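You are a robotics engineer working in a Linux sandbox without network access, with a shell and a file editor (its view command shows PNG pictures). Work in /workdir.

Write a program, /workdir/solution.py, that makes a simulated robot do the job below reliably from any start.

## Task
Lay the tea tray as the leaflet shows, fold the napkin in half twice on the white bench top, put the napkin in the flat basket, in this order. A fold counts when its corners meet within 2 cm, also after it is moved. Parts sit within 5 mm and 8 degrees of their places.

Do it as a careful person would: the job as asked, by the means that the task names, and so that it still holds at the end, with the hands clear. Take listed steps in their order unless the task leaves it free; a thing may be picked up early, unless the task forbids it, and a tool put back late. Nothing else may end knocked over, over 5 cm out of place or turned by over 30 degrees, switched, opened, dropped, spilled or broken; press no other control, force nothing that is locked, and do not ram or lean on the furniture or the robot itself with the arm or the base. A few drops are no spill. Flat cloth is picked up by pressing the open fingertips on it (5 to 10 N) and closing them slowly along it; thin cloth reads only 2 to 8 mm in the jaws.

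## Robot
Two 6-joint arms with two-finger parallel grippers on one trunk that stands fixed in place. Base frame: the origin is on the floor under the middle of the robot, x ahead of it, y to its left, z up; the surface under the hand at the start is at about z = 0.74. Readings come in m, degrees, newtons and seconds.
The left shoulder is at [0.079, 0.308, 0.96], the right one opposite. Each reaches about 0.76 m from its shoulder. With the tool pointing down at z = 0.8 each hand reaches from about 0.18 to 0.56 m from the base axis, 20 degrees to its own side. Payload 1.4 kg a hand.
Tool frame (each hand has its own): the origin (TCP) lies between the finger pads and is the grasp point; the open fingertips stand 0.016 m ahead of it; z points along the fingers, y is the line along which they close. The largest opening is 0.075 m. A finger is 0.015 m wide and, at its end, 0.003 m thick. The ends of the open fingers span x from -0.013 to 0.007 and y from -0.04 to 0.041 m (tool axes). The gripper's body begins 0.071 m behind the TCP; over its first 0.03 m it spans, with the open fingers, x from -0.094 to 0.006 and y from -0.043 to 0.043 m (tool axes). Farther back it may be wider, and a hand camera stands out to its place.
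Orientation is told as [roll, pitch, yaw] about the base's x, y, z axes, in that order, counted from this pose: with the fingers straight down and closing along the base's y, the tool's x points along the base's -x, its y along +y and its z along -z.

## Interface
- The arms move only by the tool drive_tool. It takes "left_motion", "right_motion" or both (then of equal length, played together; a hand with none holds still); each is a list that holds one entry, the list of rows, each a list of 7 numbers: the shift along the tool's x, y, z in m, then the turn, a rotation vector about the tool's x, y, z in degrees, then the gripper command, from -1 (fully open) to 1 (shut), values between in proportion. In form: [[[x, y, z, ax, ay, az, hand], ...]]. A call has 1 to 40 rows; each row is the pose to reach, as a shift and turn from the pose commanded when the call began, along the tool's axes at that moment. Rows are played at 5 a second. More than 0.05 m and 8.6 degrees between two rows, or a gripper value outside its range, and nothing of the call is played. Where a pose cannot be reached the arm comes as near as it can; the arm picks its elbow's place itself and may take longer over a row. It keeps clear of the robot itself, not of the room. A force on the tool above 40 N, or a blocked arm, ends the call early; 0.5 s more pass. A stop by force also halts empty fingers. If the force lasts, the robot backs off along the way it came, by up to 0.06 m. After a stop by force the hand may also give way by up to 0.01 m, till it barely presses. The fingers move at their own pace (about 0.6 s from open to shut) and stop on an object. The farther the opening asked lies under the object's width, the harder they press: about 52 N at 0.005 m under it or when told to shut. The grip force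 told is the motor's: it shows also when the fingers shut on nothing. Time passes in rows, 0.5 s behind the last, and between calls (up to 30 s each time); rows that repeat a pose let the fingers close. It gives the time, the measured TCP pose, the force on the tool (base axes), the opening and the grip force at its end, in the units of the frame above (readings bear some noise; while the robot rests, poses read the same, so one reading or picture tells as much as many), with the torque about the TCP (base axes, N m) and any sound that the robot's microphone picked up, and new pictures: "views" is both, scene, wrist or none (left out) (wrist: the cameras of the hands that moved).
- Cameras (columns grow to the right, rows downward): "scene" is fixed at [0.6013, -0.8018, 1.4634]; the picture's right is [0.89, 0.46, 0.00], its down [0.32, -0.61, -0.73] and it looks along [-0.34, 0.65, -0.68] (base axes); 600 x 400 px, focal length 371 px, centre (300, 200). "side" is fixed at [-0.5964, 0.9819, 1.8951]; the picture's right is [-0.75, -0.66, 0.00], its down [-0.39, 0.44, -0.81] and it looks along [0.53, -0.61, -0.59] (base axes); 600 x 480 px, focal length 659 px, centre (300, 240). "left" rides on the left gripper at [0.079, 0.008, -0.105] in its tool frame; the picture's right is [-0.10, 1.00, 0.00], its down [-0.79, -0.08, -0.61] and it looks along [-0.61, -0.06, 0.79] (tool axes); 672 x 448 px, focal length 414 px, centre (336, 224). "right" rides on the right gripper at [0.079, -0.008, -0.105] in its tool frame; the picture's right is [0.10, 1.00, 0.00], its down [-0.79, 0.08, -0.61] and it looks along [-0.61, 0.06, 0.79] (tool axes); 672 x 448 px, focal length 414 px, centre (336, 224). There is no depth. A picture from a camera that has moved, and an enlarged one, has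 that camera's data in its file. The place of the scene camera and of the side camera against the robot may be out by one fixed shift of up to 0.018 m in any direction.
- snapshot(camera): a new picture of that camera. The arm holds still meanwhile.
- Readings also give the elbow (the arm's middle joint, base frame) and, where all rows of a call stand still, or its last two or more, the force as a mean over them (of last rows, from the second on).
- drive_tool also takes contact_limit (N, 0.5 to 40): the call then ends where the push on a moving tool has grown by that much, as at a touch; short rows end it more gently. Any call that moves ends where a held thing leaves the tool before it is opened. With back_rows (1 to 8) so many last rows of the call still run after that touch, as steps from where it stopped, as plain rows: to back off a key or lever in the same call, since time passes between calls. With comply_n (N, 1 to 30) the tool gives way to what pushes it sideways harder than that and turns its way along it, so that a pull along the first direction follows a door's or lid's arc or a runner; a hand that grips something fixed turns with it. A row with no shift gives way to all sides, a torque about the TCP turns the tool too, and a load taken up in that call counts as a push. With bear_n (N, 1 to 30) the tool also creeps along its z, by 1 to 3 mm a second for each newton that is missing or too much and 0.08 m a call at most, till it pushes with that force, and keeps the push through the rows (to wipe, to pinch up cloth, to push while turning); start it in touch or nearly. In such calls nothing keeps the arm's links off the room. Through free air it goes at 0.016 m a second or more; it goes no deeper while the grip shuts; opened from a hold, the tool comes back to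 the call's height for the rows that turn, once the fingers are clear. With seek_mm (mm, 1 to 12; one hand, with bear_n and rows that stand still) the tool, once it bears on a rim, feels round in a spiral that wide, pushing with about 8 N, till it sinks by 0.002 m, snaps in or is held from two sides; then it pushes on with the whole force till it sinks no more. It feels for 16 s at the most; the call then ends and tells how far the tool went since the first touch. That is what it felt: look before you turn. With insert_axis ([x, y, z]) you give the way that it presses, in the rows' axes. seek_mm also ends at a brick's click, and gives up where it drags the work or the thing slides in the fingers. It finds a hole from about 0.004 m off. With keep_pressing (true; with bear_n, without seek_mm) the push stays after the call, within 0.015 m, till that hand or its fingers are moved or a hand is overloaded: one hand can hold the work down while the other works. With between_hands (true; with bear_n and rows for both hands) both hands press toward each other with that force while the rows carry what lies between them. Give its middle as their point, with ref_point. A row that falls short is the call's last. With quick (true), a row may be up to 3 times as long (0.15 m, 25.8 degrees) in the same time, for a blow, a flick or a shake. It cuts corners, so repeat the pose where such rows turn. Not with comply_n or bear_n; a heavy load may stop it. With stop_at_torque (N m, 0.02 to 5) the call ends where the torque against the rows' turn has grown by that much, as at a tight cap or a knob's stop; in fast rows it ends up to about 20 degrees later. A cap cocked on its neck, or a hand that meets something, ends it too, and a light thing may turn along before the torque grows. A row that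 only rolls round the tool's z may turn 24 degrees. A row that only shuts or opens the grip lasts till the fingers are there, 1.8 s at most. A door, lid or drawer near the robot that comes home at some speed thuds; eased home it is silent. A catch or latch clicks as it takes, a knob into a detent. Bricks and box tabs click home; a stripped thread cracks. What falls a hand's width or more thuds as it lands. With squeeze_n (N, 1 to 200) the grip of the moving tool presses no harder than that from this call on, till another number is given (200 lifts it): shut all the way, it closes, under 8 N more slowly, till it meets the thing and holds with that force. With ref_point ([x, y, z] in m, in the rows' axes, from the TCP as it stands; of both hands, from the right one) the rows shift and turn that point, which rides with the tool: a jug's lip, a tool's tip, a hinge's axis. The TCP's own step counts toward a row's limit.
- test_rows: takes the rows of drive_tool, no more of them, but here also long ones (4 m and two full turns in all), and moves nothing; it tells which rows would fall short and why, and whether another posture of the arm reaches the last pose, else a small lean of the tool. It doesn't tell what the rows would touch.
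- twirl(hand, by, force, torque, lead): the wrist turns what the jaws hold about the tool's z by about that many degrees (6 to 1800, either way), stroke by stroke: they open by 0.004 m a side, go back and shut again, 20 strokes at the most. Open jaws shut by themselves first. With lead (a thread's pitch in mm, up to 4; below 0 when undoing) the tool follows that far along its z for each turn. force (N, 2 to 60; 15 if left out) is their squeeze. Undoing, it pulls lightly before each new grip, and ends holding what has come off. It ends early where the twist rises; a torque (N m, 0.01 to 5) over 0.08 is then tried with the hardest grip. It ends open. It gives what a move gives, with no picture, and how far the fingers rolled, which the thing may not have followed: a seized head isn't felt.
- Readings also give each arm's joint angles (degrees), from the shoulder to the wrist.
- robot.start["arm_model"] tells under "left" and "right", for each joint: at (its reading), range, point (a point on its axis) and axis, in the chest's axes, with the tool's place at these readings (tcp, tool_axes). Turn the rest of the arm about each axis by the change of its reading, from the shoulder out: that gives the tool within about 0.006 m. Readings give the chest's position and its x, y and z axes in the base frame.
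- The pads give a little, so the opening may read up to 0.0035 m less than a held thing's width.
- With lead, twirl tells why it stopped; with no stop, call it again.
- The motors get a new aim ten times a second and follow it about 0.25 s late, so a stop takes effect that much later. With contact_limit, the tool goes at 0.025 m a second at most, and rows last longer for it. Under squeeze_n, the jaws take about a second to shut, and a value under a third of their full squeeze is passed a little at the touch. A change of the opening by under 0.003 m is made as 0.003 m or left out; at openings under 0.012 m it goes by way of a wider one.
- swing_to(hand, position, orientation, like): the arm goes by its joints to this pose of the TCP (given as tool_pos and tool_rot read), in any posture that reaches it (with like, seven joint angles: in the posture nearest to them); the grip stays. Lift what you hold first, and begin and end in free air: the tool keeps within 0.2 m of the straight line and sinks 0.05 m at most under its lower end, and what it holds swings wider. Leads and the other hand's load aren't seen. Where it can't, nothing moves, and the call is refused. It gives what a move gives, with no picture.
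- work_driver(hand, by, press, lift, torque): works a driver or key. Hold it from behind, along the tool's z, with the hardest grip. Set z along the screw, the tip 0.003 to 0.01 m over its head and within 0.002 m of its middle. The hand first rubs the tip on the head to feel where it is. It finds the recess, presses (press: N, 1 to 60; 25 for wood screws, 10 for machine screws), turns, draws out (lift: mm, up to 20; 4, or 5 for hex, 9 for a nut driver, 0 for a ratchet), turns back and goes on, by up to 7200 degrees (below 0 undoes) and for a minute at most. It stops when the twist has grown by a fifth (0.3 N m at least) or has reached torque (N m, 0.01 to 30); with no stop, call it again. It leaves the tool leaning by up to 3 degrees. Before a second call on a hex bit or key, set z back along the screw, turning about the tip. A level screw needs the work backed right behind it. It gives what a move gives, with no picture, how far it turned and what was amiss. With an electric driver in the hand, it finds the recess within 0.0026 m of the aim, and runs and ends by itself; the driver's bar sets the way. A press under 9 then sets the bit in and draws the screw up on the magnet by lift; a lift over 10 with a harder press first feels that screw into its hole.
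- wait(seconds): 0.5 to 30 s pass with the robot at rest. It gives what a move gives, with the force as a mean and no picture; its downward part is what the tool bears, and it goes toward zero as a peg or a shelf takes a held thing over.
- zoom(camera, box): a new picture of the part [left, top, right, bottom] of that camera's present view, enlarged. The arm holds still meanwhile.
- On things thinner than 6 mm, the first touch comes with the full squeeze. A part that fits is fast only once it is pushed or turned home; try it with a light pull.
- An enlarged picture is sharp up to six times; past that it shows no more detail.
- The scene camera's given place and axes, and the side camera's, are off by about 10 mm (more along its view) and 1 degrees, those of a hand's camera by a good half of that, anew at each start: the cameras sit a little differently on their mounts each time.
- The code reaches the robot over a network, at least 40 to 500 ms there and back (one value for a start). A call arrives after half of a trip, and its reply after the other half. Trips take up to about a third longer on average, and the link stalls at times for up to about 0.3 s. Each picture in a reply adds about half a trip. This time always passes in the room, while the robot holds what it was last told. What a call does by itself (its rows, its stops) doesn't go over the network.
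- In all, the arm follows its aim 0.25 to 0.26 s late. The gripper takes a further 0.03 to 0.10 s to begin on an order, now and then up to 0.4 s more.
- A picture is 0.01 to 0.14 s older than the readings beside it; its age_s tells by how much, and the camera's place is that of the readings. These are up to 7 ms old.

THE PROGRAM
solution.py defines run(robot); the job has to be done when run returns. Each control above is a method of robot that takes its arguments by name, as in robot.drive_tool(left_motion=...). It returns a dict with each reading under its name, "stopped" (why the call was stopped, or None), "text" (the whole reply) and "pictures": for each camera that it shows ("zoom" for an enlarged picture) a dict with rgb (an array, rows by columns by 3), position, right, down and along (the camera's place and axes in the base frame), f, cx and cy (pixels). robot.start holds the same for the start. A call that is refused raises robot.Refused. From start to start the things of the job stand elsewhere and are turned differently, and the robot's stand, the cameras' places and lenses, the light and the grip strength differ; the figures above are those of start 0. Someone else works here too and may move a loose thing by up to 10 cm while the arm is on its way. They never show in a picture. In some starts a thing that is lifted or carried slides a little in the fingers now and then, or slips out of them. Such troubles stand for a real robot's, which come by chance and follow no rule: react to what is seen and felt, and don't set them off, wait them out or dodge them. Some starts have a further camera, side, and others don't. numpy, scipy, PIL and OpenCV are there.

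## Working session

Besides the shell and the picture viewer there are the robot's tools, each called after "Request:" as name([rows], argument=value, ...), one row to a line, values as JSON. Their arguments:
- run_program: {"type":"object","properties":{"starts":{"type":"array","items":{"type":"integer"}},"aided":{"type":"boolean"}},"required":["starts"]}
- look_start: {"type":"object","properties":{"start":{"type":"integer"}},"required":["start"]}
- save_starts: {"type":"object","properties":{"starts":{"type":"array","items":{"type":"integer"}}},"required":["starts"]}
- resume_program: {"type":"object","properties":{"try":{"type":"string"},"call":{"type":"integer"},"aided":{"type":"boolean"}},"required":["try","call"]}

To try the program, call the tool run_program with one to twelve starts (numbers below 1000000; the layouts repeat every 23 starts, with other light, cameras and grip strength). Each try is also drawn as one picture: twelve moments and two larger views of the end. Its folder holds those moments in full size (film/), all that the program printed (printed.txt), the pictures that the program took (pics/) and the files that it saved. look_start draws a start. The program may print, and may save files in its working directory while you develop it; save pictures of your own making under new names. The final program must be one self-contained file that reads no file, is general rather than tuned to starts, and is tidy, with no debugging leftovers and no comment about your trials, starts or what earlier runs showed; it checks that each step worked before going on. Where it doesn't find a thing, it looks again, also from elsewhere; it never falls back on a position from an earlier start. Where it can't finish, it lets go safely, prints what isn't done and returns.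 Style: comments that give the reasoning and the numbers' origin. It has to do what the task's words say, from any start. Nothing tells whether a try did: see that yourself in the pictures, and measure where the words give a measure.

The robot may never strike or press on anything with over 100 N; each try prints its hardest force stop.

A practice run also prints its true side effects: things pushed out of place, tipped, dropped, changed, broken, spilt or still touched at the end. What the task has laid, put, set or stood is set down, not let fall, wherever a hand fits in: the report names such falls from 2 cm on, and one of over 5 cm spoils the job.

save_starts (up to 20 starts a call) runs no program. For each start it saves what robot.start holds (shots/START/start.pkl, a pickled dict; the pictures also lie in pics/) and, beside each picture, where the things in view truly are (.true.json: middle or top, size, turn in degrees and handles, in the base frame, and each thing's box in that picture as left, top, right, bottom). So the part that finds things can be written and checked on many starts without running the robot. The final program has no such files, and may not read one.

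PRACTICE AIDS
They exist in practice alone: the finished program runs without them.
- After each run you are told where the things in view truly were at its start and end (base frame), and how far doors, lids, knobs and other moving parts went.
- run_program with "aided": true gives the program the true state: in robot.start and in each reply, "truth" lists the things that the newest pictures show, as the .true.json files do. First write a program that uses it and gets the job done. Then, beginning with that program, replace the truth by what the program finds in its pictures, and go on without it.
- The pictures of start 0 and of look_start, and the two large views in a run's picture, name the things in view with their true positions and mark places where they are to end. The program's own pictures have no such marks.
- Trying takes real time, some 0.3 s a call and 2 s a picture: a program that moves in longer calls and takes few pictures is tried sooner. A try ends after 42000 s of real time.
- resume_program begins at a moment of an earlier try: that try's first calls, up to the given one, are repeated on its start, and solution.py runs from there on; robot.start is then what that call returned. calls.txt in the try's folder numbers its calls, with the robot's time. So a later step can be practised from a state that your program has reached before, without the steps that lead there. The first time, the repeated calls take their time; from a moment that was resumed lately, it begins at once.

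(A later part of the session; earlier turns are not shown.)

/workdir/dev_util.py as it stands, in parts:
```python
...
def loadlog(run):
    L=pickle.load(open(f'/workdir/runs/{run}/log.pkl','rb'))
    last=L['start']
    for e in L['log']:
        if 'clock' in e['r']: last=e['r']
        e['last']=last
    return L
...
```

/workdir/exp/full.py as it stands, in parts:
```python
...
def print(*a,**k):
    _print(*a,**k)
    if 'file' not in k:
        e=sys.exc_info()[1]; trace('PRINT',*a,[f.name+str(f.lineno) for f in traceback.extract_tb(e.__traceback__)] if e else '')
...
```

```bash
cd /workdir; cat src/82_pinch.py; cat src/90_run.py
```

```text
# ---------------------------------------------------------------- hands at the cloth

class Pinch(namedtuple('Pinch', 'arm tips way lean tilt spin')):
    """A hand at the cloth, known by the middle of its fingertips.

    From straight down the fingers lean toward the compass direction `way` and tilt to the left of it.
    With a spin of 90 degrees about themselves, either way round, they close along `way`.
    """

    @property
    def axes(self):
        return about_z(self.way) @ turn([0, -self.lean, 0]) @ turn([self.tilt, 0, 0]) @ FINGERS_DOWN @ about_z(self.spin)

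    def shifted(self, by):
        return self._replace(tips=self.tips + by)

    def backed(self, by):
        return self.shifted(-by * self.axes[:, 2])

    def opened(self, gap):
        """Where the hand is once it has opened this far with its lower finger staying put."""
        across_jaws = self.axes[:, 1]
        return self.shifted(gap / 2 * np.sign(across_jaws[2]) * across_jaws)

    def toward(self, other, share):
        return Pinch(self.arm, *(a + share * (b - a) for a, b in zip(self[1:], other[1:])))

    def posture(self, seed=None):
        return self.arm.solve(self.tips - FINGERTIP * self.axes[:, 2], self.axes, seed)

    def reached(self, seed):
        """The posture, with the fingers leaning outward by as much as a bent elbow demands."""
        level = flat(self.arm.bearing(self.tips)[0] - np.pi / 2)
        for lean in rad(np.arange(0, 25, 2)):
            axes = turn(lean * level) @ self.axes
            q = self.arm.solve(self.tips - FINGERTIP * axes[:, 2], axes, seed)
            if q is not None and q[2] > TIGHT_ELBOW:
                return q
        q = self.posture(seed)
        if q is None:
            raise Trouble(f'the {self.arm.side} arm does not reach that far')
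        return q


# A pinch that the cloth calls for; the changes of its way, lean, tilt and spin (degrees) that the cloth
# puts up with; the opening; and a function that gives the other pinches that go with it.
Station = namedtuple('Station', 'pinch leeway gap company', defaults=(((), (), (), ()), 0.0, lambda pinch: []))
Plan = namedtuple('Plan', 'cost stages')
NO_PLAN = Plan(np.inf, None)
TIGHT_ELBOW = rad(31)


def strain(value, easy, limit):
    """A cost that grows from 0, where a value is easy, to 3 at its limit, and has no end beyond that."""
    share = (value - easy) / (limit - easy)
    return np.inf if share > 1 else 3 * max(0.0, share) ** 2


class Planner:
    """Picks, within the stations' leeway, pinches that the arms reach with ease and that keep them clear."""

    def __init__(self, room):
        self.room = room
        self.gauges = {arm: room.gauge(arm, alone=True, touching=True) for arm in room.body.arms}

    def fit(self, station, change):
        """The station's pinch with a change, what it costs the arm, and the balls that fill the arm."""
        pinch = Pinch(*station.pinch[:2], *(np.array(station.pinch[2:]) + rad(change)))
        cost, balls = 0.0, []
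        for one in [pinch] + station.company(pinch):
            q = one.posture()
            if q is None or q[2] < TIGHT_ELBOW:
                return pinch, np.inf, None
            play = np.minimum(q - one.arm.low, one.arm.high - q).min()
            cost = max(cost, strain(q[2], EASY_ELBOW + 0.1, TIGHT_ELBOW) + strain(play, rad(12), rad(1))
                       + strain(self.gauges[one.arm](q, station.gap), 0.02, 0.002))
            balls.append(arm_balls(one.arm, q, station.gap))
        return pinch, cost, [np.concatenate(column) for column in zip(*balls)]

    def choose(self, stage, changes_before, limit):
        """The cheapest pinches for one stage: (cost, pinches, their changes). Ten degrees of change cost 1."""
        offers = [[((abs(change).sum() + abs(change - before).sum() / 2) / 10, change, cache(partial(self.fit, station, change)))
                   for change in np.array(list(product(*((0, *more) for more in station.leeway))))]
                  for station, before in zip(stage, changes_before)]
        best = limit, None, None
        for offer in sorted(product(*offers), key=lambda offer: sum(cost for cost, _, _ in offer)):
            costs, changes, fits = zip(*offer)
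            if sum(costs) >= best[0]:
                break
            pinches, strains, balls = zip(*(fit() for fit in fits))
            cost = sum(costs) + sum(strains)
            if cost < best[0] and len(balls) == 2:
                (one, radii), (other, other_radii) = balls
                cost += strain((cdist(one, other) - radii[:, None] - other_radii).min(), 0.018, 0.004)
            if cost < best[0]:
                best = cost, list(pinches), changes
        return best

    def arrange(self, stages, limit=np.inf):
        """A plan, cheaper than `limit`, for stages that each hold a station for one hand or for both."""
        total, chosen, changes = 0.0, [], {}
        for stage in stages:
            arms = [station.pinch.arm for station in stage]
            cost, pinches, new = self.choose(stage, [changes.get(arm, 0) for arm in arms], limit - total)
            if not pinches:
                return NO_PLAN
            total, chosen = total + cost, chosen + [pinches]
            changes.update(zip(arms, new))
        return Plan(total, chosen)


def move(room, stages, step=0.012, rows=None, **options):
    """Move the hands together through stages, each a pinch for every hand, by `step` a row or in so many rows a stage."""
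    tracks = {pinch.arm: [pinch.arm.goal] for pinch in stages[0]}
    for before, after in zip([[arm.pinch for arm in tracks]] + stages, stages):
        count = rows or 1 + int(max(max(np.linalg.norm(b.tips - a.tips) / step, np.linalg.norm(turn_of(b.axes @ a.axes.T)) / rad(6))
                                    for a, b in zip(before, after)))
        for (a, b), row in product(zip(before, after), range(count)):
            tracks[a.arm].append(a.toward(b, (row + 1) / count).reached(tracks[a.arm][-1]))
    if not room.body.play({arm: track[1:] for arm, track in tracks.items()}, cloth=True, **options):
        raise Trouble('a hand was stopped at the napkin')
    for pinch in stages[-1]:
        pinch.arm.pinch = pinch


def raised(pinches, by):
    return [pinch.shifted(by * UP) for pinch in pinches]


def hover(room, pinch, gap):
    """Take the open hand to a pinch by a clear way."""
    goal = pinch.posture()
    if goal is None or not room.go(pinch.arm, goal, gap):
        raise Trouble(f'no clear way for the {pinch.arm.side} hand to the napkin')
    pinch.arm.pinch = pinch


def feel_bench(arm, height):
    """The middle of the fingertips is known to be this far above the bench: take the arm's error in height out."""
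    arm.shift = arm.shift - (arm.tips()[2] - BENCH - height) * UP


def change_jaws(room, pinches, gap):
    """Go to these pinches while the opening changes in step, by 8 mm a row."""
    count = 2 + int(abs(gap - pinches[0].arm.jaws) / 0.008)
    move(room, [pinches], rows=count, gaps={pinch.arm: np.linspace(pinch.arm.jaws, gap, count + 1)[1:] for pinch in pinches})


def shut(room, pinches, pushes=None):
    """Shut the jaws slowly, which a low squeeze does, and then hard."""
    for _ in range(4):
        move(room, [pinches], rows=1, gaps={pinch.arm: 0.0 for pinch in pinches}, pushes=pushes, squeeze_n=30)
        trace('slow', *[round(pinch.arm.gap * 1e3, 1) for pinch in pinches])
        if all(pinch.arm.gap < 0.006 for pinch in pinches):
            break
    move(room, [pinches], rows=3, pushes=pushes, squeeze_n=200)


def check_cloth(pinches, least=0.0007):
    """The jaws read 1.1 mm on one ply and 1.6 to 2.2 mm on two."""
    for pinch in pinches:
        if pinch.arm.gap < least:
            raise Trouble(f'the {pinch.arm.side} hand has not got hold of the napkin')


def let_go(room, pinches, gap=0.016):
    """Open just enough, and draw the fingers out along themselves."""
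    wide = [pinch.opened(gap) for pinch in pinches]
    change_jaws(room, wide, gap)
    move(room, [[pinch.backed(0.05) for pinch in wide]], 0.008)


def feel_cloth(pinches):
    """The fingertips rest on the cloth, a millimetre above these pinches."""
    for pinch in pinches:
        feel_bench(pinch.arm, pinch.tips[2] - BENCH + 0.001)


def press(room, pinches, force):
    """Press the fingertips on the cloth till the force reads right; gives the pushes for that."""
    pushes = {pinch.arm: 0.0 for pinch in pinches}
    for _ in range(4):
        more = {arm: np.clip(push + force - arm.force[2], 0, 20) for arm, push in pushes.items()}
        feel_cloth(pinches)
        for pinch in pinches:
            pinch.arm.goal, pinch.arm.pinch = pinch.posture(pinch.arm.goal), pinch
        move(room, [pinches], rows=5, pushes={arm: np.interp(range(1, 6), [0, 3], [pushes[arm], more[arm]]) for arm in more})
        pushes = more
        if all(abs(arm.force[2] - force) < 1.5 for arm in pushes):
            break
    feel_cloth(pinches)
    return pushes


def lean_on(room, pinches, gap, force):
    """Bring the open hands straight down on the cloth and press; gives the pushes."""
    for pinch in raised(pinches, 0.05):
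        hover(room, pinch, gap)
    check_unmoved(room, room.body.right)
    move(room, [raised(pinches, 0.025)])
    room.body.settle([pinch.arm for pinch in pinches], 0.001, 3)
    move(room, [raised(pinches, -0.004)], 0.004)
    return press(room, pinches, force)


def pinch_shut(room, pinches, gap, pushes, least=0.0007):
    """Shut the jaws, which press on the cloth, and take the pressure off."""
    shut(room, pinches, pushes)
    try:
        check_cloth(pinches, least)
    except Trouble:
        # Opening under pressure smooths a ridge out again.
        move(room, [pinches], rows=6, gaps={arm: np.linspace(0.01, gap, 6) for arm in pushes}, pushes=pushes)
        raise
    finally:
        move(room, [pinches], rows=3, pushes={arm: np.linspace(push, 0, 4)[1:] for arm, push in pushes.items()})
    feel_cloth(pinches)


def astride(pinch, gap):
    """The open hand that shuts to this pinch with its lower fingertip keeping its height."""
    return pinch.shifted(gap / 2 * abs(pinch.axes[2, 1]) * UP)


def crease_company(gap, pinch):
    beside = astride(pinch, gap).shifted(-0.02 * flat(pinch.way))
    return [astride(pinch, gap), beside, beside.shifted(0.04 * UP)]


def take_crease(room, pinch, gap, run_up):
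    """Grip a crease without pressing on it, which would shift the layers: the lower finger skims the bench.

    With `run_up` the hand advances as it shuts, so that the upper finger comes nearly straight down
    and does not drag the top layer of a crease that stands high.
    """
    over, beside, above = crease_company(gap, pinch)
    hover(room, above, gap)
    check_unmoved(room, pinch.arm)
    move(room, [raised([beside], 0.008)])
    room.body.settle([pinch.arm], 0.001, 3)
    move(room, [raised([beside], -0.007)] * 2, 0.004)
    feel_bench(pinch.arm, over.tips[2] - pinch.tips[2])
    way_in = [raised([beside], 0.005), raised([beside], 0.002)] if run_up else [*(raised([one], 0.022) for one in (beside, over)), [over]]
    move(room, way_in, 0.008)
    room.body.settle([pinch.arm], 0.001, 3)
    change_jaws(room, [pinch], 0.012)
    shut(room, [pinch])
    check_cloth([pinch])


def deeper(pinch, attempt):
    """Each new attempt at a crease bites 3 mm deeper."""
    return pinch.shifted(0.003 * attempt * flat(pinch.way))


def set_cloth_down(room):
    """After trouble: lower the shut hands together till one is 35 mm over the bench, clear of any rim, and open them."""
    arms = [arm for arm in room.body.arms if arm.jaws == 0 and not arm.load]
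    for arm in arms:
        room.body.renew_aim(arm)
    drop = min((arm.tips()[2] - BENCH - 0.035 for arm in arms), default=0.0)
    tracks = {arm: straight(arm, arm.goal, arm.pose(arm.goal)[0] - drop * UP, arm.pose(arm.goal)[1]) for arm in arms}
    if drop > 0 and all(tracks.values()):
        room.body.play(tracks, cloth=True, contact_limit=20)
    if arms:
        room.body.play({arm: [arm.goal] * 3 for arm in arms}, {arm: 0.03 for arm in arms})


# ---------------------------------------------------------------- the job

def work_napkin(room, step, folds, worked):
    """Do a step that starts from so many folds, again if need be, till the napkin's outline shows that it worked."""
    for attempt in range(4):
        if room.cloth.folds != folds:
            raise Trouble('the napkin does not lie in the shape that this step needs')
        try:
            step(room, attempt)
        except Trouble as trouble:
            print(f'Trying again: {trouble}.')
            set_cloth_down(room)
            back_off(room)
        # Folded, the cloth's edges stand about 5 mm high.
        find_napkin(room, BENCH + 0.005)
        if worked(room.cloth):
            return
    raise Trouble('four attempts did not do it')


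def fold_napkin(room):
    find_napkin(room, BENCH + 0.001)
    work_napkin(room, first_fold, 0, lambda cloth: cloth.folds == 1)
    work_napkin(room, second_fold, 1, lambda cloth: cloth.folds == 2)


def put_napkin_away(room):
    # An edge may lean on the basket's wall.
    work_napkin(room, stow, 2, lambda cloth: cloth.folds == 2 and abs(room.basket.local(cloth.outline)[:, :2]).max() < BASKET_HALF + 0.01)


def run(robot):
    room = Room(Body(robot))
    steps = [(survey, 'finding the things'), (lay_tray, 'laying the tea tray'), (fold_napkin, 'folding the napkin twice'),
             (put_napkin_away, 'putting the napkin in the basket')]
    try:
        while steps:
            steps[0][0](room)
            del steps[0]
    except Exception as trouble:
        print(f'Giving up: {trouble}.')
    finally:
        print('Not done: ' + ', '.join(name for _, name in steps) + '.' if steps else 'All done.')
        for leave in (set_cloth_down, back_off, *(partial(Room.park, arm=arm) for arm in room.body.arms)):
            with suppress(Exception):
                leave(room)
```

```bash
cd /workdir; cat exp/zf.py; cat exp/probe.py; cat exp/full.py; cat t109.py; cat vw.py; cat t102.py
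```

```text
USE='230 232 235 239 242 245 247 250 210 211 209 212'.split()
W=91
def bench_packet(room):
    packet=PROBE[0]=room.cloth.near_left(room.napkin.way); probe('packet',packet); return packet
def basket_jog(robot,room,kind,over,force):
    right=room.body.right; trace('VARIANT',0,kind,over,force)
    box=PROBE[0]=Sheet(room.basket.place,basket_sheet(room).way-np.pi/2); probe('packet',box)
    C=nap(robot)[ORDER]; top=box.local(C[3]); du,dv=-W-over-top[0],W+over-top[1]
    start=box.pinch(right,top[0]+45,top[1]-45,8,0,0,0,0)
    plan=Planner(room).arrange([[Station(start,((),(10,20),(),(45,-45)))]])
    ways={'diag':[du*box.u+dv*box.v],'uv':[du*box.u,du*box.u+dv*box.v],'u':[du*box.u]}[kind]
    trace('travel',round(du),round(dv)); stroke(room,plan.stages[0][0],[w/1e3 for w in ways],force); probe('done',box)
    robot.tag='basketview'; find_napkin(room,BENCH+.009); robot.tag=''
def tried(room,f,*a):
    try: f(*a)
    except Trouble as e: trace('EMPTY',e); set_cloth_down(room); back_off(room); find_napkin(room,BENCH+.005)
def bench_jog(room,side,travel,force):
    right=room.body.right; trace('VARIANT',0,side,travel,force); packet=bench_packet(room)
    if side=='u': p=packet.local(room.cloth.hem(packet.at(60,118),-packet.u)); fence=packet.pinch(right,p[0]-7,118,0,90,0,0,90)
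    else: p=packet.local(room.cloth.hem(packet.at(35,90),packet.v)); fence=packet.pinch(right,35,p[1]+7,0,0,0,0,-90)
    plan=Planner(room).arrange([[Station(fence,((),(),(10,-10,20,-20),(180,-180)),.064)]])
    if not plan.stages: trace('no plan'); return
    room.park(room.body.left); jog(room,plan.stages[0][0],.064,travel/1e3,force); probe('done',packet); find_napkin(room,BENCH+.005)
def corner_test(room,depth,lean):
    right=room.body.right; trace('VARIANT',0,'corner',depth,lean); packet=bench_packet(room)
    out=unit(packet.u-packet.v); tip=room.cloth.farthest(out)
    grip=Pinch(right,tip-depth/1e3*out+.001*UP,packet.way+rad(45),rad(lean),0.,rad(90))
    plan=Planner(room).arrange([[Station(grip,((15,30),(),(10,-10,-20),(-180,)),.05,partial(crease_company,.05))]])
    if not plan.stages: trace('no plan'); return
    grip=plan.stages[0][0]; trace('cost',round(plan.cost,1),np.degrees([grip.way-packet.way,grip.tilt,grip.spin]).round()); room.park(room.body.left)
    take_crease(room,grip,.05,False); probe('gripped',packet); picture('shut',None,right)
    move(room,[[grip.shifted(.022*UP+.008*packet.u)],[grip.shifted(.045*UP+.025*packet.u)]],.008); probe('in',packet); picture('up',packet.at(140,60,10))
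    end=grip.shifted(.008*UP+.035*packet.u); move(room,[[end]],.008); let_go(room,[end],.04); move(room,[raised([right.pinch],.03)]); probe('done',packet); find_napkin(room,BENCH+.005)
@guarded
def run(robot,room,n):
    i=USE.index(n) if n in USE else 0; PICS[0]=False; TRUST[0]=1e9
    room.napkin=Sheet(at_height(nap(robot).mean(0),BENCH),0.)
    globals()['was_moved']=lambda room,thing:False
    fold_napkin(room)
    if i%2==0:
        for side in('u','v'): tried(room,bench_jog,room,side,(20,28)[i//2%2],(5,8)[i//4%2])
    else: tried(room,corner_test,room,(12,18)[i//2%2],(35,25)[i//4%2])
    trace('VARIANT',0,'stow')
    for attempt in range(3):
        try: stow(room,attempt); break
        except Trouble as e: trace('EMPTY',e); set_cloth_down(room); back_off(room); find_napkin(room,BENCH+.005)
    move(room,[raised([room.body.right.pinch],.03)]); probe('basket',basket_sheet(room)); robot.tag='basketview'; find_napkin(room,BENCH+.009); robot.tag=''
    V=[('diag',3,4),('uv',3,4),('diag',10,4),('diag',3,7),('uv',10,7),('u',6,4)]
    for k in(i//2,i//2+2+i%2): tried(room,basket_jog,robot,room,*V[k%6])
ROOM=[None]; ORDER=[2,1,0,3]
SHOTS={'fin':(40,90,40),'apex':(90,70,60),'low':(75,70,20),'gripped':(100,70,10),'entry':(0,200,10),'in':(0,0,20)}
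def fmt(L): return [str(l.round().astype(int).tolist()).replace(' ','') for l in np.atleast_2d(L)]
def picture(tag,at,arm=None):
    robot=LOG[0]; robot.tag=tag
    if arm: robot.snapshot(camera=arm.side)
    else: shot(robot,at,55)
    robot.tag=''
def probe(label,sheet,value=None,idx=None):
    robot=LOG[0]; C=nap(robot); gaps=['%.1f'%(a.gap*1e3) for a in ROOM[0].body.arms]
    if label in SHOTS and PICS[0]: picture(label,sheet.at(*SHOTS[label]))
    if C is None: trace(label,'no truth',*gaps); return value
    C=C[ORDER]; L=sheet.local(C)
    if idx is not None:
        true=C[idx:idx+2].mean(0); miss=value-true
        if idx==0: miss[2]=0
        trace(label,*fmt(L),'seen',*fmt(sheet.local(value)),'off %d'%(np.linalg.norm(miss)*1e3)); return value if np.linalg.norm(miss)<TRUST[0] else (true if idx else at_height(true,BENCH))
    if label in('down','low','packet','gripped','entry','in','done','basket'):
        trace(label,*fmt(L-L.mean(0)),'at',*fmt(L.mean(0)),'MAX %d'%(cdist(C,C).max()*1e3),*gaps,'' if value is None else round(value))
    else: trace(label,*fmt(L),*gaps,'' if value is None else round(value))
PICS=[True]; TRUST=[.012]
def guarded(body):
    def run(robot):
        robot,room,n=setup(robot); ROOM[0]=room
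        try: body(robot,room,n)
        except Trouble as e:
            import traceback; trace('GAVE UP',e,[f.name+str(f.lineno) for f in traceback.extract_tb(e.__traceback__)])
        except Exception:
            import traceback; trace(traceback.format_exc()); print('CRASH')
        finally: save_room(robot,room)
    return run
def devs(name,plan):
    trace('PLAN',name,round(plan.cost,1))
PROBE=[None]

import os,traceback
_run,_Room,_lay,_survey,_fold,_away=run,Room,lay_tray,survey,fold_napkin,put_napkin_away
class Room(_Room):
    def __init__(s,b): _Room.__init__(s,b); ROOM[0]=s
def _timed(name,f):
    def g(room):
        LOG[0].tag=name; trace('=====',name,'clock',round(LOG[0].last['clock']),'real',round(time.time()-T0)); f(room)
    return g
survey,lay_tray,fold_napkin,put_napkin_away=[_timed(n,f) for n,f in(('survey',_survey),('tray',_lay),('fold',_fold),('away',_away))]
_print=print
def print(*a,**k):
    _print(*a,**k)
    if 'file' not in k:
        e=sys.exc_info()[1]; trace('PRINT',*a,[f.name+str(f.lineno) for f in traceback.extract_tb(e.__traceback__)] if e else '')
def run(robot):
    global T0
    T0=time.time(); robot=LOG[0]=Logged(robot); TRUST[0]=1e9; PICS[0]=False
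    try: _run(robot); probe('basket',basket_sheet(ROOM[0])) if ROOM[0].basket else 0
    except Exception: trace(traceback.format_exc()); _print('CRASH')
    finally: trace('===== end','clock',round(robot.last['clock']),'real',round(time.time()-T0)); save_room(robot,ROOM[0])
import glob,re,sys
for d in sorted(glob.glob(f'runs/{sys.argv[1]}_start*')):
    if len(sys.argv)>2 and d[-3:] not in sys.argv[2:]: continue
    on=False; row=''
    for l in open(d+'/trace.txt'):
        w=l.split()
        if len(w)<2: continue
        if w[1]=='VARIANT':
            if row: print(row)
            on=True; row=f"{d[-3:]} {'/'.join(w[3:])}:"
        elif on and 'MAX' in l:
            v=[list(map(int,m.split(','))) for m in re.findall(r'\[(-?\d+,-?\d+,-?\d+)\]',l)]; m=re.search(r'MAX (\d+)',l)[1]
            d43=','.join(str(a-b) for a,b in zip(v[3],v[2]))
            if w[1] in('packet','gripped','done','basket'): row+=f" {w[1][:3]} {m}({d43})"+(' g'+l.split('MAX')[1].split()[2] if w[1]=='gripped' else '')+(f' at{v[4][0]},{v[4][1]},{v[4][2]}' if w[1]=='basket' else '')
            else: row+=f' {w[1][:3]} {m}'
        elif on and w[1] in('EMPTY','GAVE','STOP','no','travel'): row+=' '+' '.join(w[1:7])[:40]
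    if row: print(row)
import sys
from dev_util import *
# vw.py cols scale RUN/start/n,n,n ...
cols=int(sys.argv[1]); sc=float(sys.argv[2]); ims=[];lab=[]
for spec in sys.argv[3:]:
    run,s,ns=spec.split('/'); L=loadlog(f'{run}_start{s}')
    for n in map(int,ns.split(',')):
        e=[e for e in L['log'] if e['r'].get('pictures') and e['n']<=n][-1]; im=pic(e)['rgb']
        if e['args'].get('camera') in('left','right'): im=im[::-1,::-1]
        ims.append(cv2.resize(im,(int(672*sc),int(448*sc)),interpolation=cv2.INTER_AREA)); lab.append(f"{s} {e['n']} {e['args'].get('camera','')[:1]}")
sheet(ims,cols,'v/a.png',lab)
import sys
from rp import *
# top-down rectified views of the napkin with true corners
ims=[];lab=[]
for spec in sys.argv[2:]:
    run,s,ns=spec.split('/'); L=loadlog(f'{run}_start{s}')
    for n in map(int,ns.split(',')):
        room,view,e=situation(L,n)
        T=[t for t in (e['r'].get('truth') or e['last'].get('truth',[])) if t['name']=='napkin']
        c=np.array(T[0]['centre'] if 'centre' in T[0] else T[0]['top']); z=BENCH+.008
        g=grid_over([-.125,-.125],[.125,.125],.0005)[::-1,::-1]+c[:2]
        px=view.pixels(np.insert(g,2,z,axis=-1)); im=sample(view.rgb,px).copy()
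        im=np.clip(im*1.25,0,255).astype(np.uint8)
        C=np.array(T[0]['own_corners'])[[2,1,0,3]]
        for k,p in enumerate(C):
            q=(int(250-(p[1]-c[1])*2000),int(250-(p[0]-c[0])*2000)); cv2.circle(im,q,2,(0,255,255),-1); cv2.putText(im,str(k+1),(q[0]+2,q[1]-3),0,.4,(0,0,255),1)
        ims.append(im); lab.append(f'{s} {e["n"]}')
sheet(ims,int(sys.argv[1]),'v/a.png',lab)
```

```bash
cd /workdir; python3 t109.py 046; cat rp.py; cat dev_util.py | head -80; python3 - <<'E'
from rp import *
for s in (209,210,212,225,230,232,235,239,242,245,247,250):
    try: L=loadlog(f'046_start{s}')
    except Exception as e: continue
    print(s,[(e['n'],e.get('tag'),e['args'].get('camera')) for e in L['log'] if e['r'].get('pictures') and e.get('tag')])
E
```

```text
209 u/28/5: pac 17(12,-7,1) dow 17 low 15 don 16(9,-7,1)
209 v/28/5: pac 16(9,-7,1) dow 16 low 15 don 17(15,-2,3)
209 stow: pac 17(15,-2,3) gri 20(20,-3,2) g11.0 ent 22 in 22 bas 22(-2,-22,2) at57,43,6
209 u/6/4: pac 22(22,-2,2) travel -66 40 dow 22 low 20 don 19(5,-7,17)
209 uv/3/4: pac 19(5,-7,17) travel -5 37 dow 20 low 20 low 23 don 23(6,5,17)
210 u/20/5: pac 11(9,-7,3) dow 11 low 13 don 11(6,-11,3)
210 v/20/5: pac 11(5,-11,3) dow 11 low 15 don 11(7,-8,3)
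210 stow: pac 11(8,-7,3) gri 15(11,-9,2) g2.5 ent 15 in 15 bas 14(-7,-13,1) at81,57,6
210 uv/10/7: pac 14(13,-7,1) travel -52 27 dow 14 low 27 low 28 don 27(0,-10,22)
210 diag/3/4: pac 27(0,-10,22) travel -4 0 dow 27 low 27 don 27(-1,-10,22)
212 corner/18/35: pac 14(8,-8,3) EMPTY the right hand has not
212 stow: pac 14(9,-8,3) EMPTY the right hand has not pac 14(9,-8,3) EMPTY the right hand has not pac 14(10,-8,3) EMPTY the right hand has not STOP refused: row 1 steps farther GAVE UP a hand was stopped
230 u/20/5: pac 11(7,-9,1) dow 11 low 11 don 11(4,-11,3)
230 v/20/5: pac 11(4,-11,3) no plan
230 stow: pac 11(4,-11,3) gri 15(10,-9,3) g3.0 ent 15 in 12 bas 13(-7,-11,1) at65,43,6
230 diag/3/4: pac 13(11,-7,1) travel -56 34 dow 13 low 17 don 15(1,-6,13)
230 diag/10/4: pac 15(1,-6,13) travel -11 14 dow 15 low 14 don 13(0,-4,13)
232 corner/12/35: pac 17(10,-9,2) gri 18(11,-7,1) g1.7 in 18 don 19(12,-6,1)
232 stow: pac 19(12,-9,1) gri 18(12,-8,2) g11.6 ent 20 in 24 bas 24(-6,-19,3) at66,32,6
232 diag/3/4: pac 24(19,-6,3) travel -67 34 dow 23 low 23 don 22(1,-3,20)
232 diag/3/7: pac 22(1,-3,20) travel -4 10 dow 22 low 24 don 20(1,-1,20)
235 u/28/5: pac 12(8,-9,2) dow 12 low 12 don 12(6,-10,2)
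235 v/28/5: pac 12(5,-10,2) dow 13 low 14 don 13(8,-4,3)
235 stow: pac 13(8,-4,3) gri 33(33,-2,2) g2.2 ent 42 in 38 bas 37(-1,-38,1) at75,43,6
235 uv/3/4: pac 37(38,-1,1) travel -74 16 dow 37 low 28 low 27 don 25(4,-1,16)
235 diag/3/7: pac 25(4,-1,16) travel 1 25 dow 26 low 24 don 23(11,-1,13)
239 corner/18/35: pac 14(8,-10,2) EMPTY the right hand has not
239 stow: pac 13(8,-9,2) gri 28(27,-8,1) g2.2 ent 33 in 36 bas 36(-8,-35,0) at86,39,6
239 uv/3/4: pac 36(35,-8,0) travel -78 9 dow 36 low 24 low 22 don 21(5,-9,18)
239 uv/10/7: pac 21(5,-9,18) travel -4 31 dow 22 low 24 low 21 don 19(7,0,16)
242 u/20/8: pac 13(12,-6,2) dow 13 low 12 don 12(7,-8,2)
242 v/20/8: pac 12(7,-8,2) dow 11 low 12 don 13(9,-7,3)
242 stow: pac 13(9,-7,3) gri 23(22,-9,4) g2.0 ent 26 in 27 bas 27(-8,-26,2) at82,47,6
242 diag/10/4: pac 27(26,-8,2) travel -69 25 dow 27 low 32 don 23(5,-7,20)
242 uv/10/7: pac 23(5,-7,20) travel -2 17 dow 21 low 21 low 21 don 21(9,-4,18)
245 corner/12/25: pac 15(13,-8,4) EMPTY the right hand has not
245 stow: pac 29(28,-7,4) gri 29(28,-9,2) g2.0 ent 33 in 37 bas 35(-3,-35,2) at66,39,6
245 diag/10/4: pac 35(35,-3,2) travel -86 30 dow 35 low 39 don 36(5,3,26)
245 u/6/4: pac 36(5,3,26) travel 5 19 dow 36 low 35 don 35(7,3,24)
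247 u/28/8: pac 12(5,-9,1) dow 12 low 12 don 15(2,-11,3)
247 v/28/8: pac 15(2,-11,3) dow 15 low 15 don 13(3,-7,2)
247 stow: pac 13(3,-7,2) gri 19(17,-9,5) g1.8 ent 31 in 38 bas 38(1,-38,3) at60,48,6
247 diag/3/7: pac 38(38,1,3) travel -70 28 dow 38 low 28 don 24(13,0,14)
247 u/6/4: pac 24(13,0,14) travel -2 9 dow 24 low 24 don 24(13,0,14)
250 corner/18/25: pac 16(15,-4,4) gri 29(29,-4,4) g2.4 in 28 don 28(28,3,4)
250 stow: pac 28(29,-4,4) gri 35(35,-5,4) g1.8 ent 39 in 40 bas 38(-7,-38,2) at79,56,6
250 diag/3/7: pac 38(38,-7,2) travel -62 16 dow 38 low 27 don 26(12,-4,20)
250 diag/3/4: pac 26(12,-4,20) travel 3 11 dow 25 low 24 don 24(15,-2,15)
# rebuild a situation from a log
from dev_util import *
import lib; from lib import *
from sv import trueparts
lib.trace=lambda *a: None
KINDS={k.name:k for k in(TEAPOT,TIN,CUP,LID,STRAINER)}
def situation(L,n):
    e=[e for e in L['log'] if e['r'].get('pictures') and e['n']<=n][-1]
    B=Body(type('R',(),{'start':L['start']})); room=Room(B); room.unknown=0
    for a in B.arms:
        a.offset,a.shift,a.mount,a.mount_axes=L['cal'][a.side]; a.read(e['last']); a.goal=a.q
    room.tray,room.basket=Tray(*L['marks'][0]),Basket(*L['marks'][1]); arm=getattr(B,e['args']['camera'])
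    if 'state' in e:
        room.parts=[Part(KINDS[k],p,r) for k,p,r in e['state']['parts']]
        for a,s,w in zip(B.arms,e['state']['shift'],e['state']['white']): a.shift,a.white=s,w
        return room,View(pic(e),arm),e
    early=[x for x in L['log'] if x['r'].get('pictures') and x['args']['camera']==arm.side and x['n']<e['n']]
    for x in early[:2]+early[-3:]: View(pic(x),arm).colour
    view=View(pic(e),arm)
    for p in trueparts(e['r'].get('truth') or e['last'].get('truth',[])): room.parts.append(p)
    return room,view,e
import pickle, json, numpy as np, cv2
from PIL import Image
def load(s): return pickle.load(open(f'/workdir/shots/{s}/start.pkl','rb'))
def truth(s):
    import glob
    out=[]
    for f in glob.glob(f'/workdir/shots/{s}/pics/*.true.json'):
        for t in json.load(open(f))['things']:
            key=(t['name'],tuple(t.get('centre',t.get('top'))))
            if key not in [k for k,_ in out]: out.append((key,t))
    return [t for _,t in out]
def sheet(ims,cols,path,labels=None):
    h=max(i.shape[0] for i in ims); w=max(i.shape[1] for i in ims)
    rows=(len(ims)+cols-1)//cols
    S=np.zeros((rows*h,cols*w,3),np.uint8)
    for k,i in enumerate(ims):
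        i=np.ascontiguousarray(i).copy()
        if i.ndim==2: i=np.dstack([i]*3)
        if labels: cv2.putText(i,str(labels[k]),(4,16),0,0.55,(255,255,0),2)
        S[k//cols*h:k//cols*h+i.shape[0],k%cols*w:k%cols*w+i.shape[1]]=i
    Image.fromarray(S).save(path)
def loadlog(run):
    L=pickle.load(open(f'/workdir/runs/{run}/log.pkl','rb'))
    last=L['start']
    for e in L['log']:
        if 'clock' in e['r']: last=e['r']
        e['last']=last
    return L
def pic(e):
    c,p=next(iter(e['r']['pictures'].items()))
    return dict(p,rgb=cv2.imdecode(p['png'],1))
209 [(134, 'basketview', 'right'), (136, 'basketview', 'right'), (148, 'basketview', 'right'), (164, 'basketview', 'right'), (166, 'basketview', 'right')]
210 [(141, 'basketview', 'right'), (143, 'basketview', 'right'), (164, 'basketview', 'right'), (166, 'basketview', 'right'), (182, 'basketview', 'right')]
212 []
230 [(115, 'basketview', 'right'), (117, 'basketview', 'right'), (131, 'basketview', 'right'), (133, 'basketview', 'right'), (147, 'basketview', 'right')]
232 [(88, 'shut', 'right'), (90, 'up', 'scene'), (122, 'basketview', 'right'), (124, 'basketview', 'right'), (139, 'basketview', 'right'), (155, 'basketview', 'right')]
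235 [(127, 'basketview', 'right'), (129, 'basketview', 'right'), (147, 'basketview', 'right'), (161, 'basketview', 'right'), (163, 'basketview', 'right')]
239 [(116, 'basketview', 'right'), (130, 'basketview', 'right'), (132, 'basketview', 'right'), (152, 'basketview', 'right')]
242 [(133, 'basketview', 'right'), (135, 'basketview', 'right'), (150, 'basketview', 'right'), (152, 'basketview', 'right'), (171, 'basketview', 'right')]
245 [(121, 'basketview', 'right'), (123, 'basketview', 'right'), (138, 'basketview', 'right'), (140, 'basketview', 'right'), (156, 'basketview', 'right'), (158, 'basketview', 'right')]
247 [(127, 'basketview', 'right'), (129, 'basketview', 'right'), (145, 'basketview', 'right'), (147, 'basketview', 'right'), (163, 'basketview', 'right')]
250 [(108, 'shut', 'right'), (110, 'up', 'scene'), (142, 'basketview', 'right'), (159, 'basketview', 'right'), (172, 'basketview', 'right')]
```

```bash
cd /workdir; python3 vw.py 3 0.85 046/239/116,132,152 046/235/129,147,163 046/210/143,166,182
```

```text
(no output)
```

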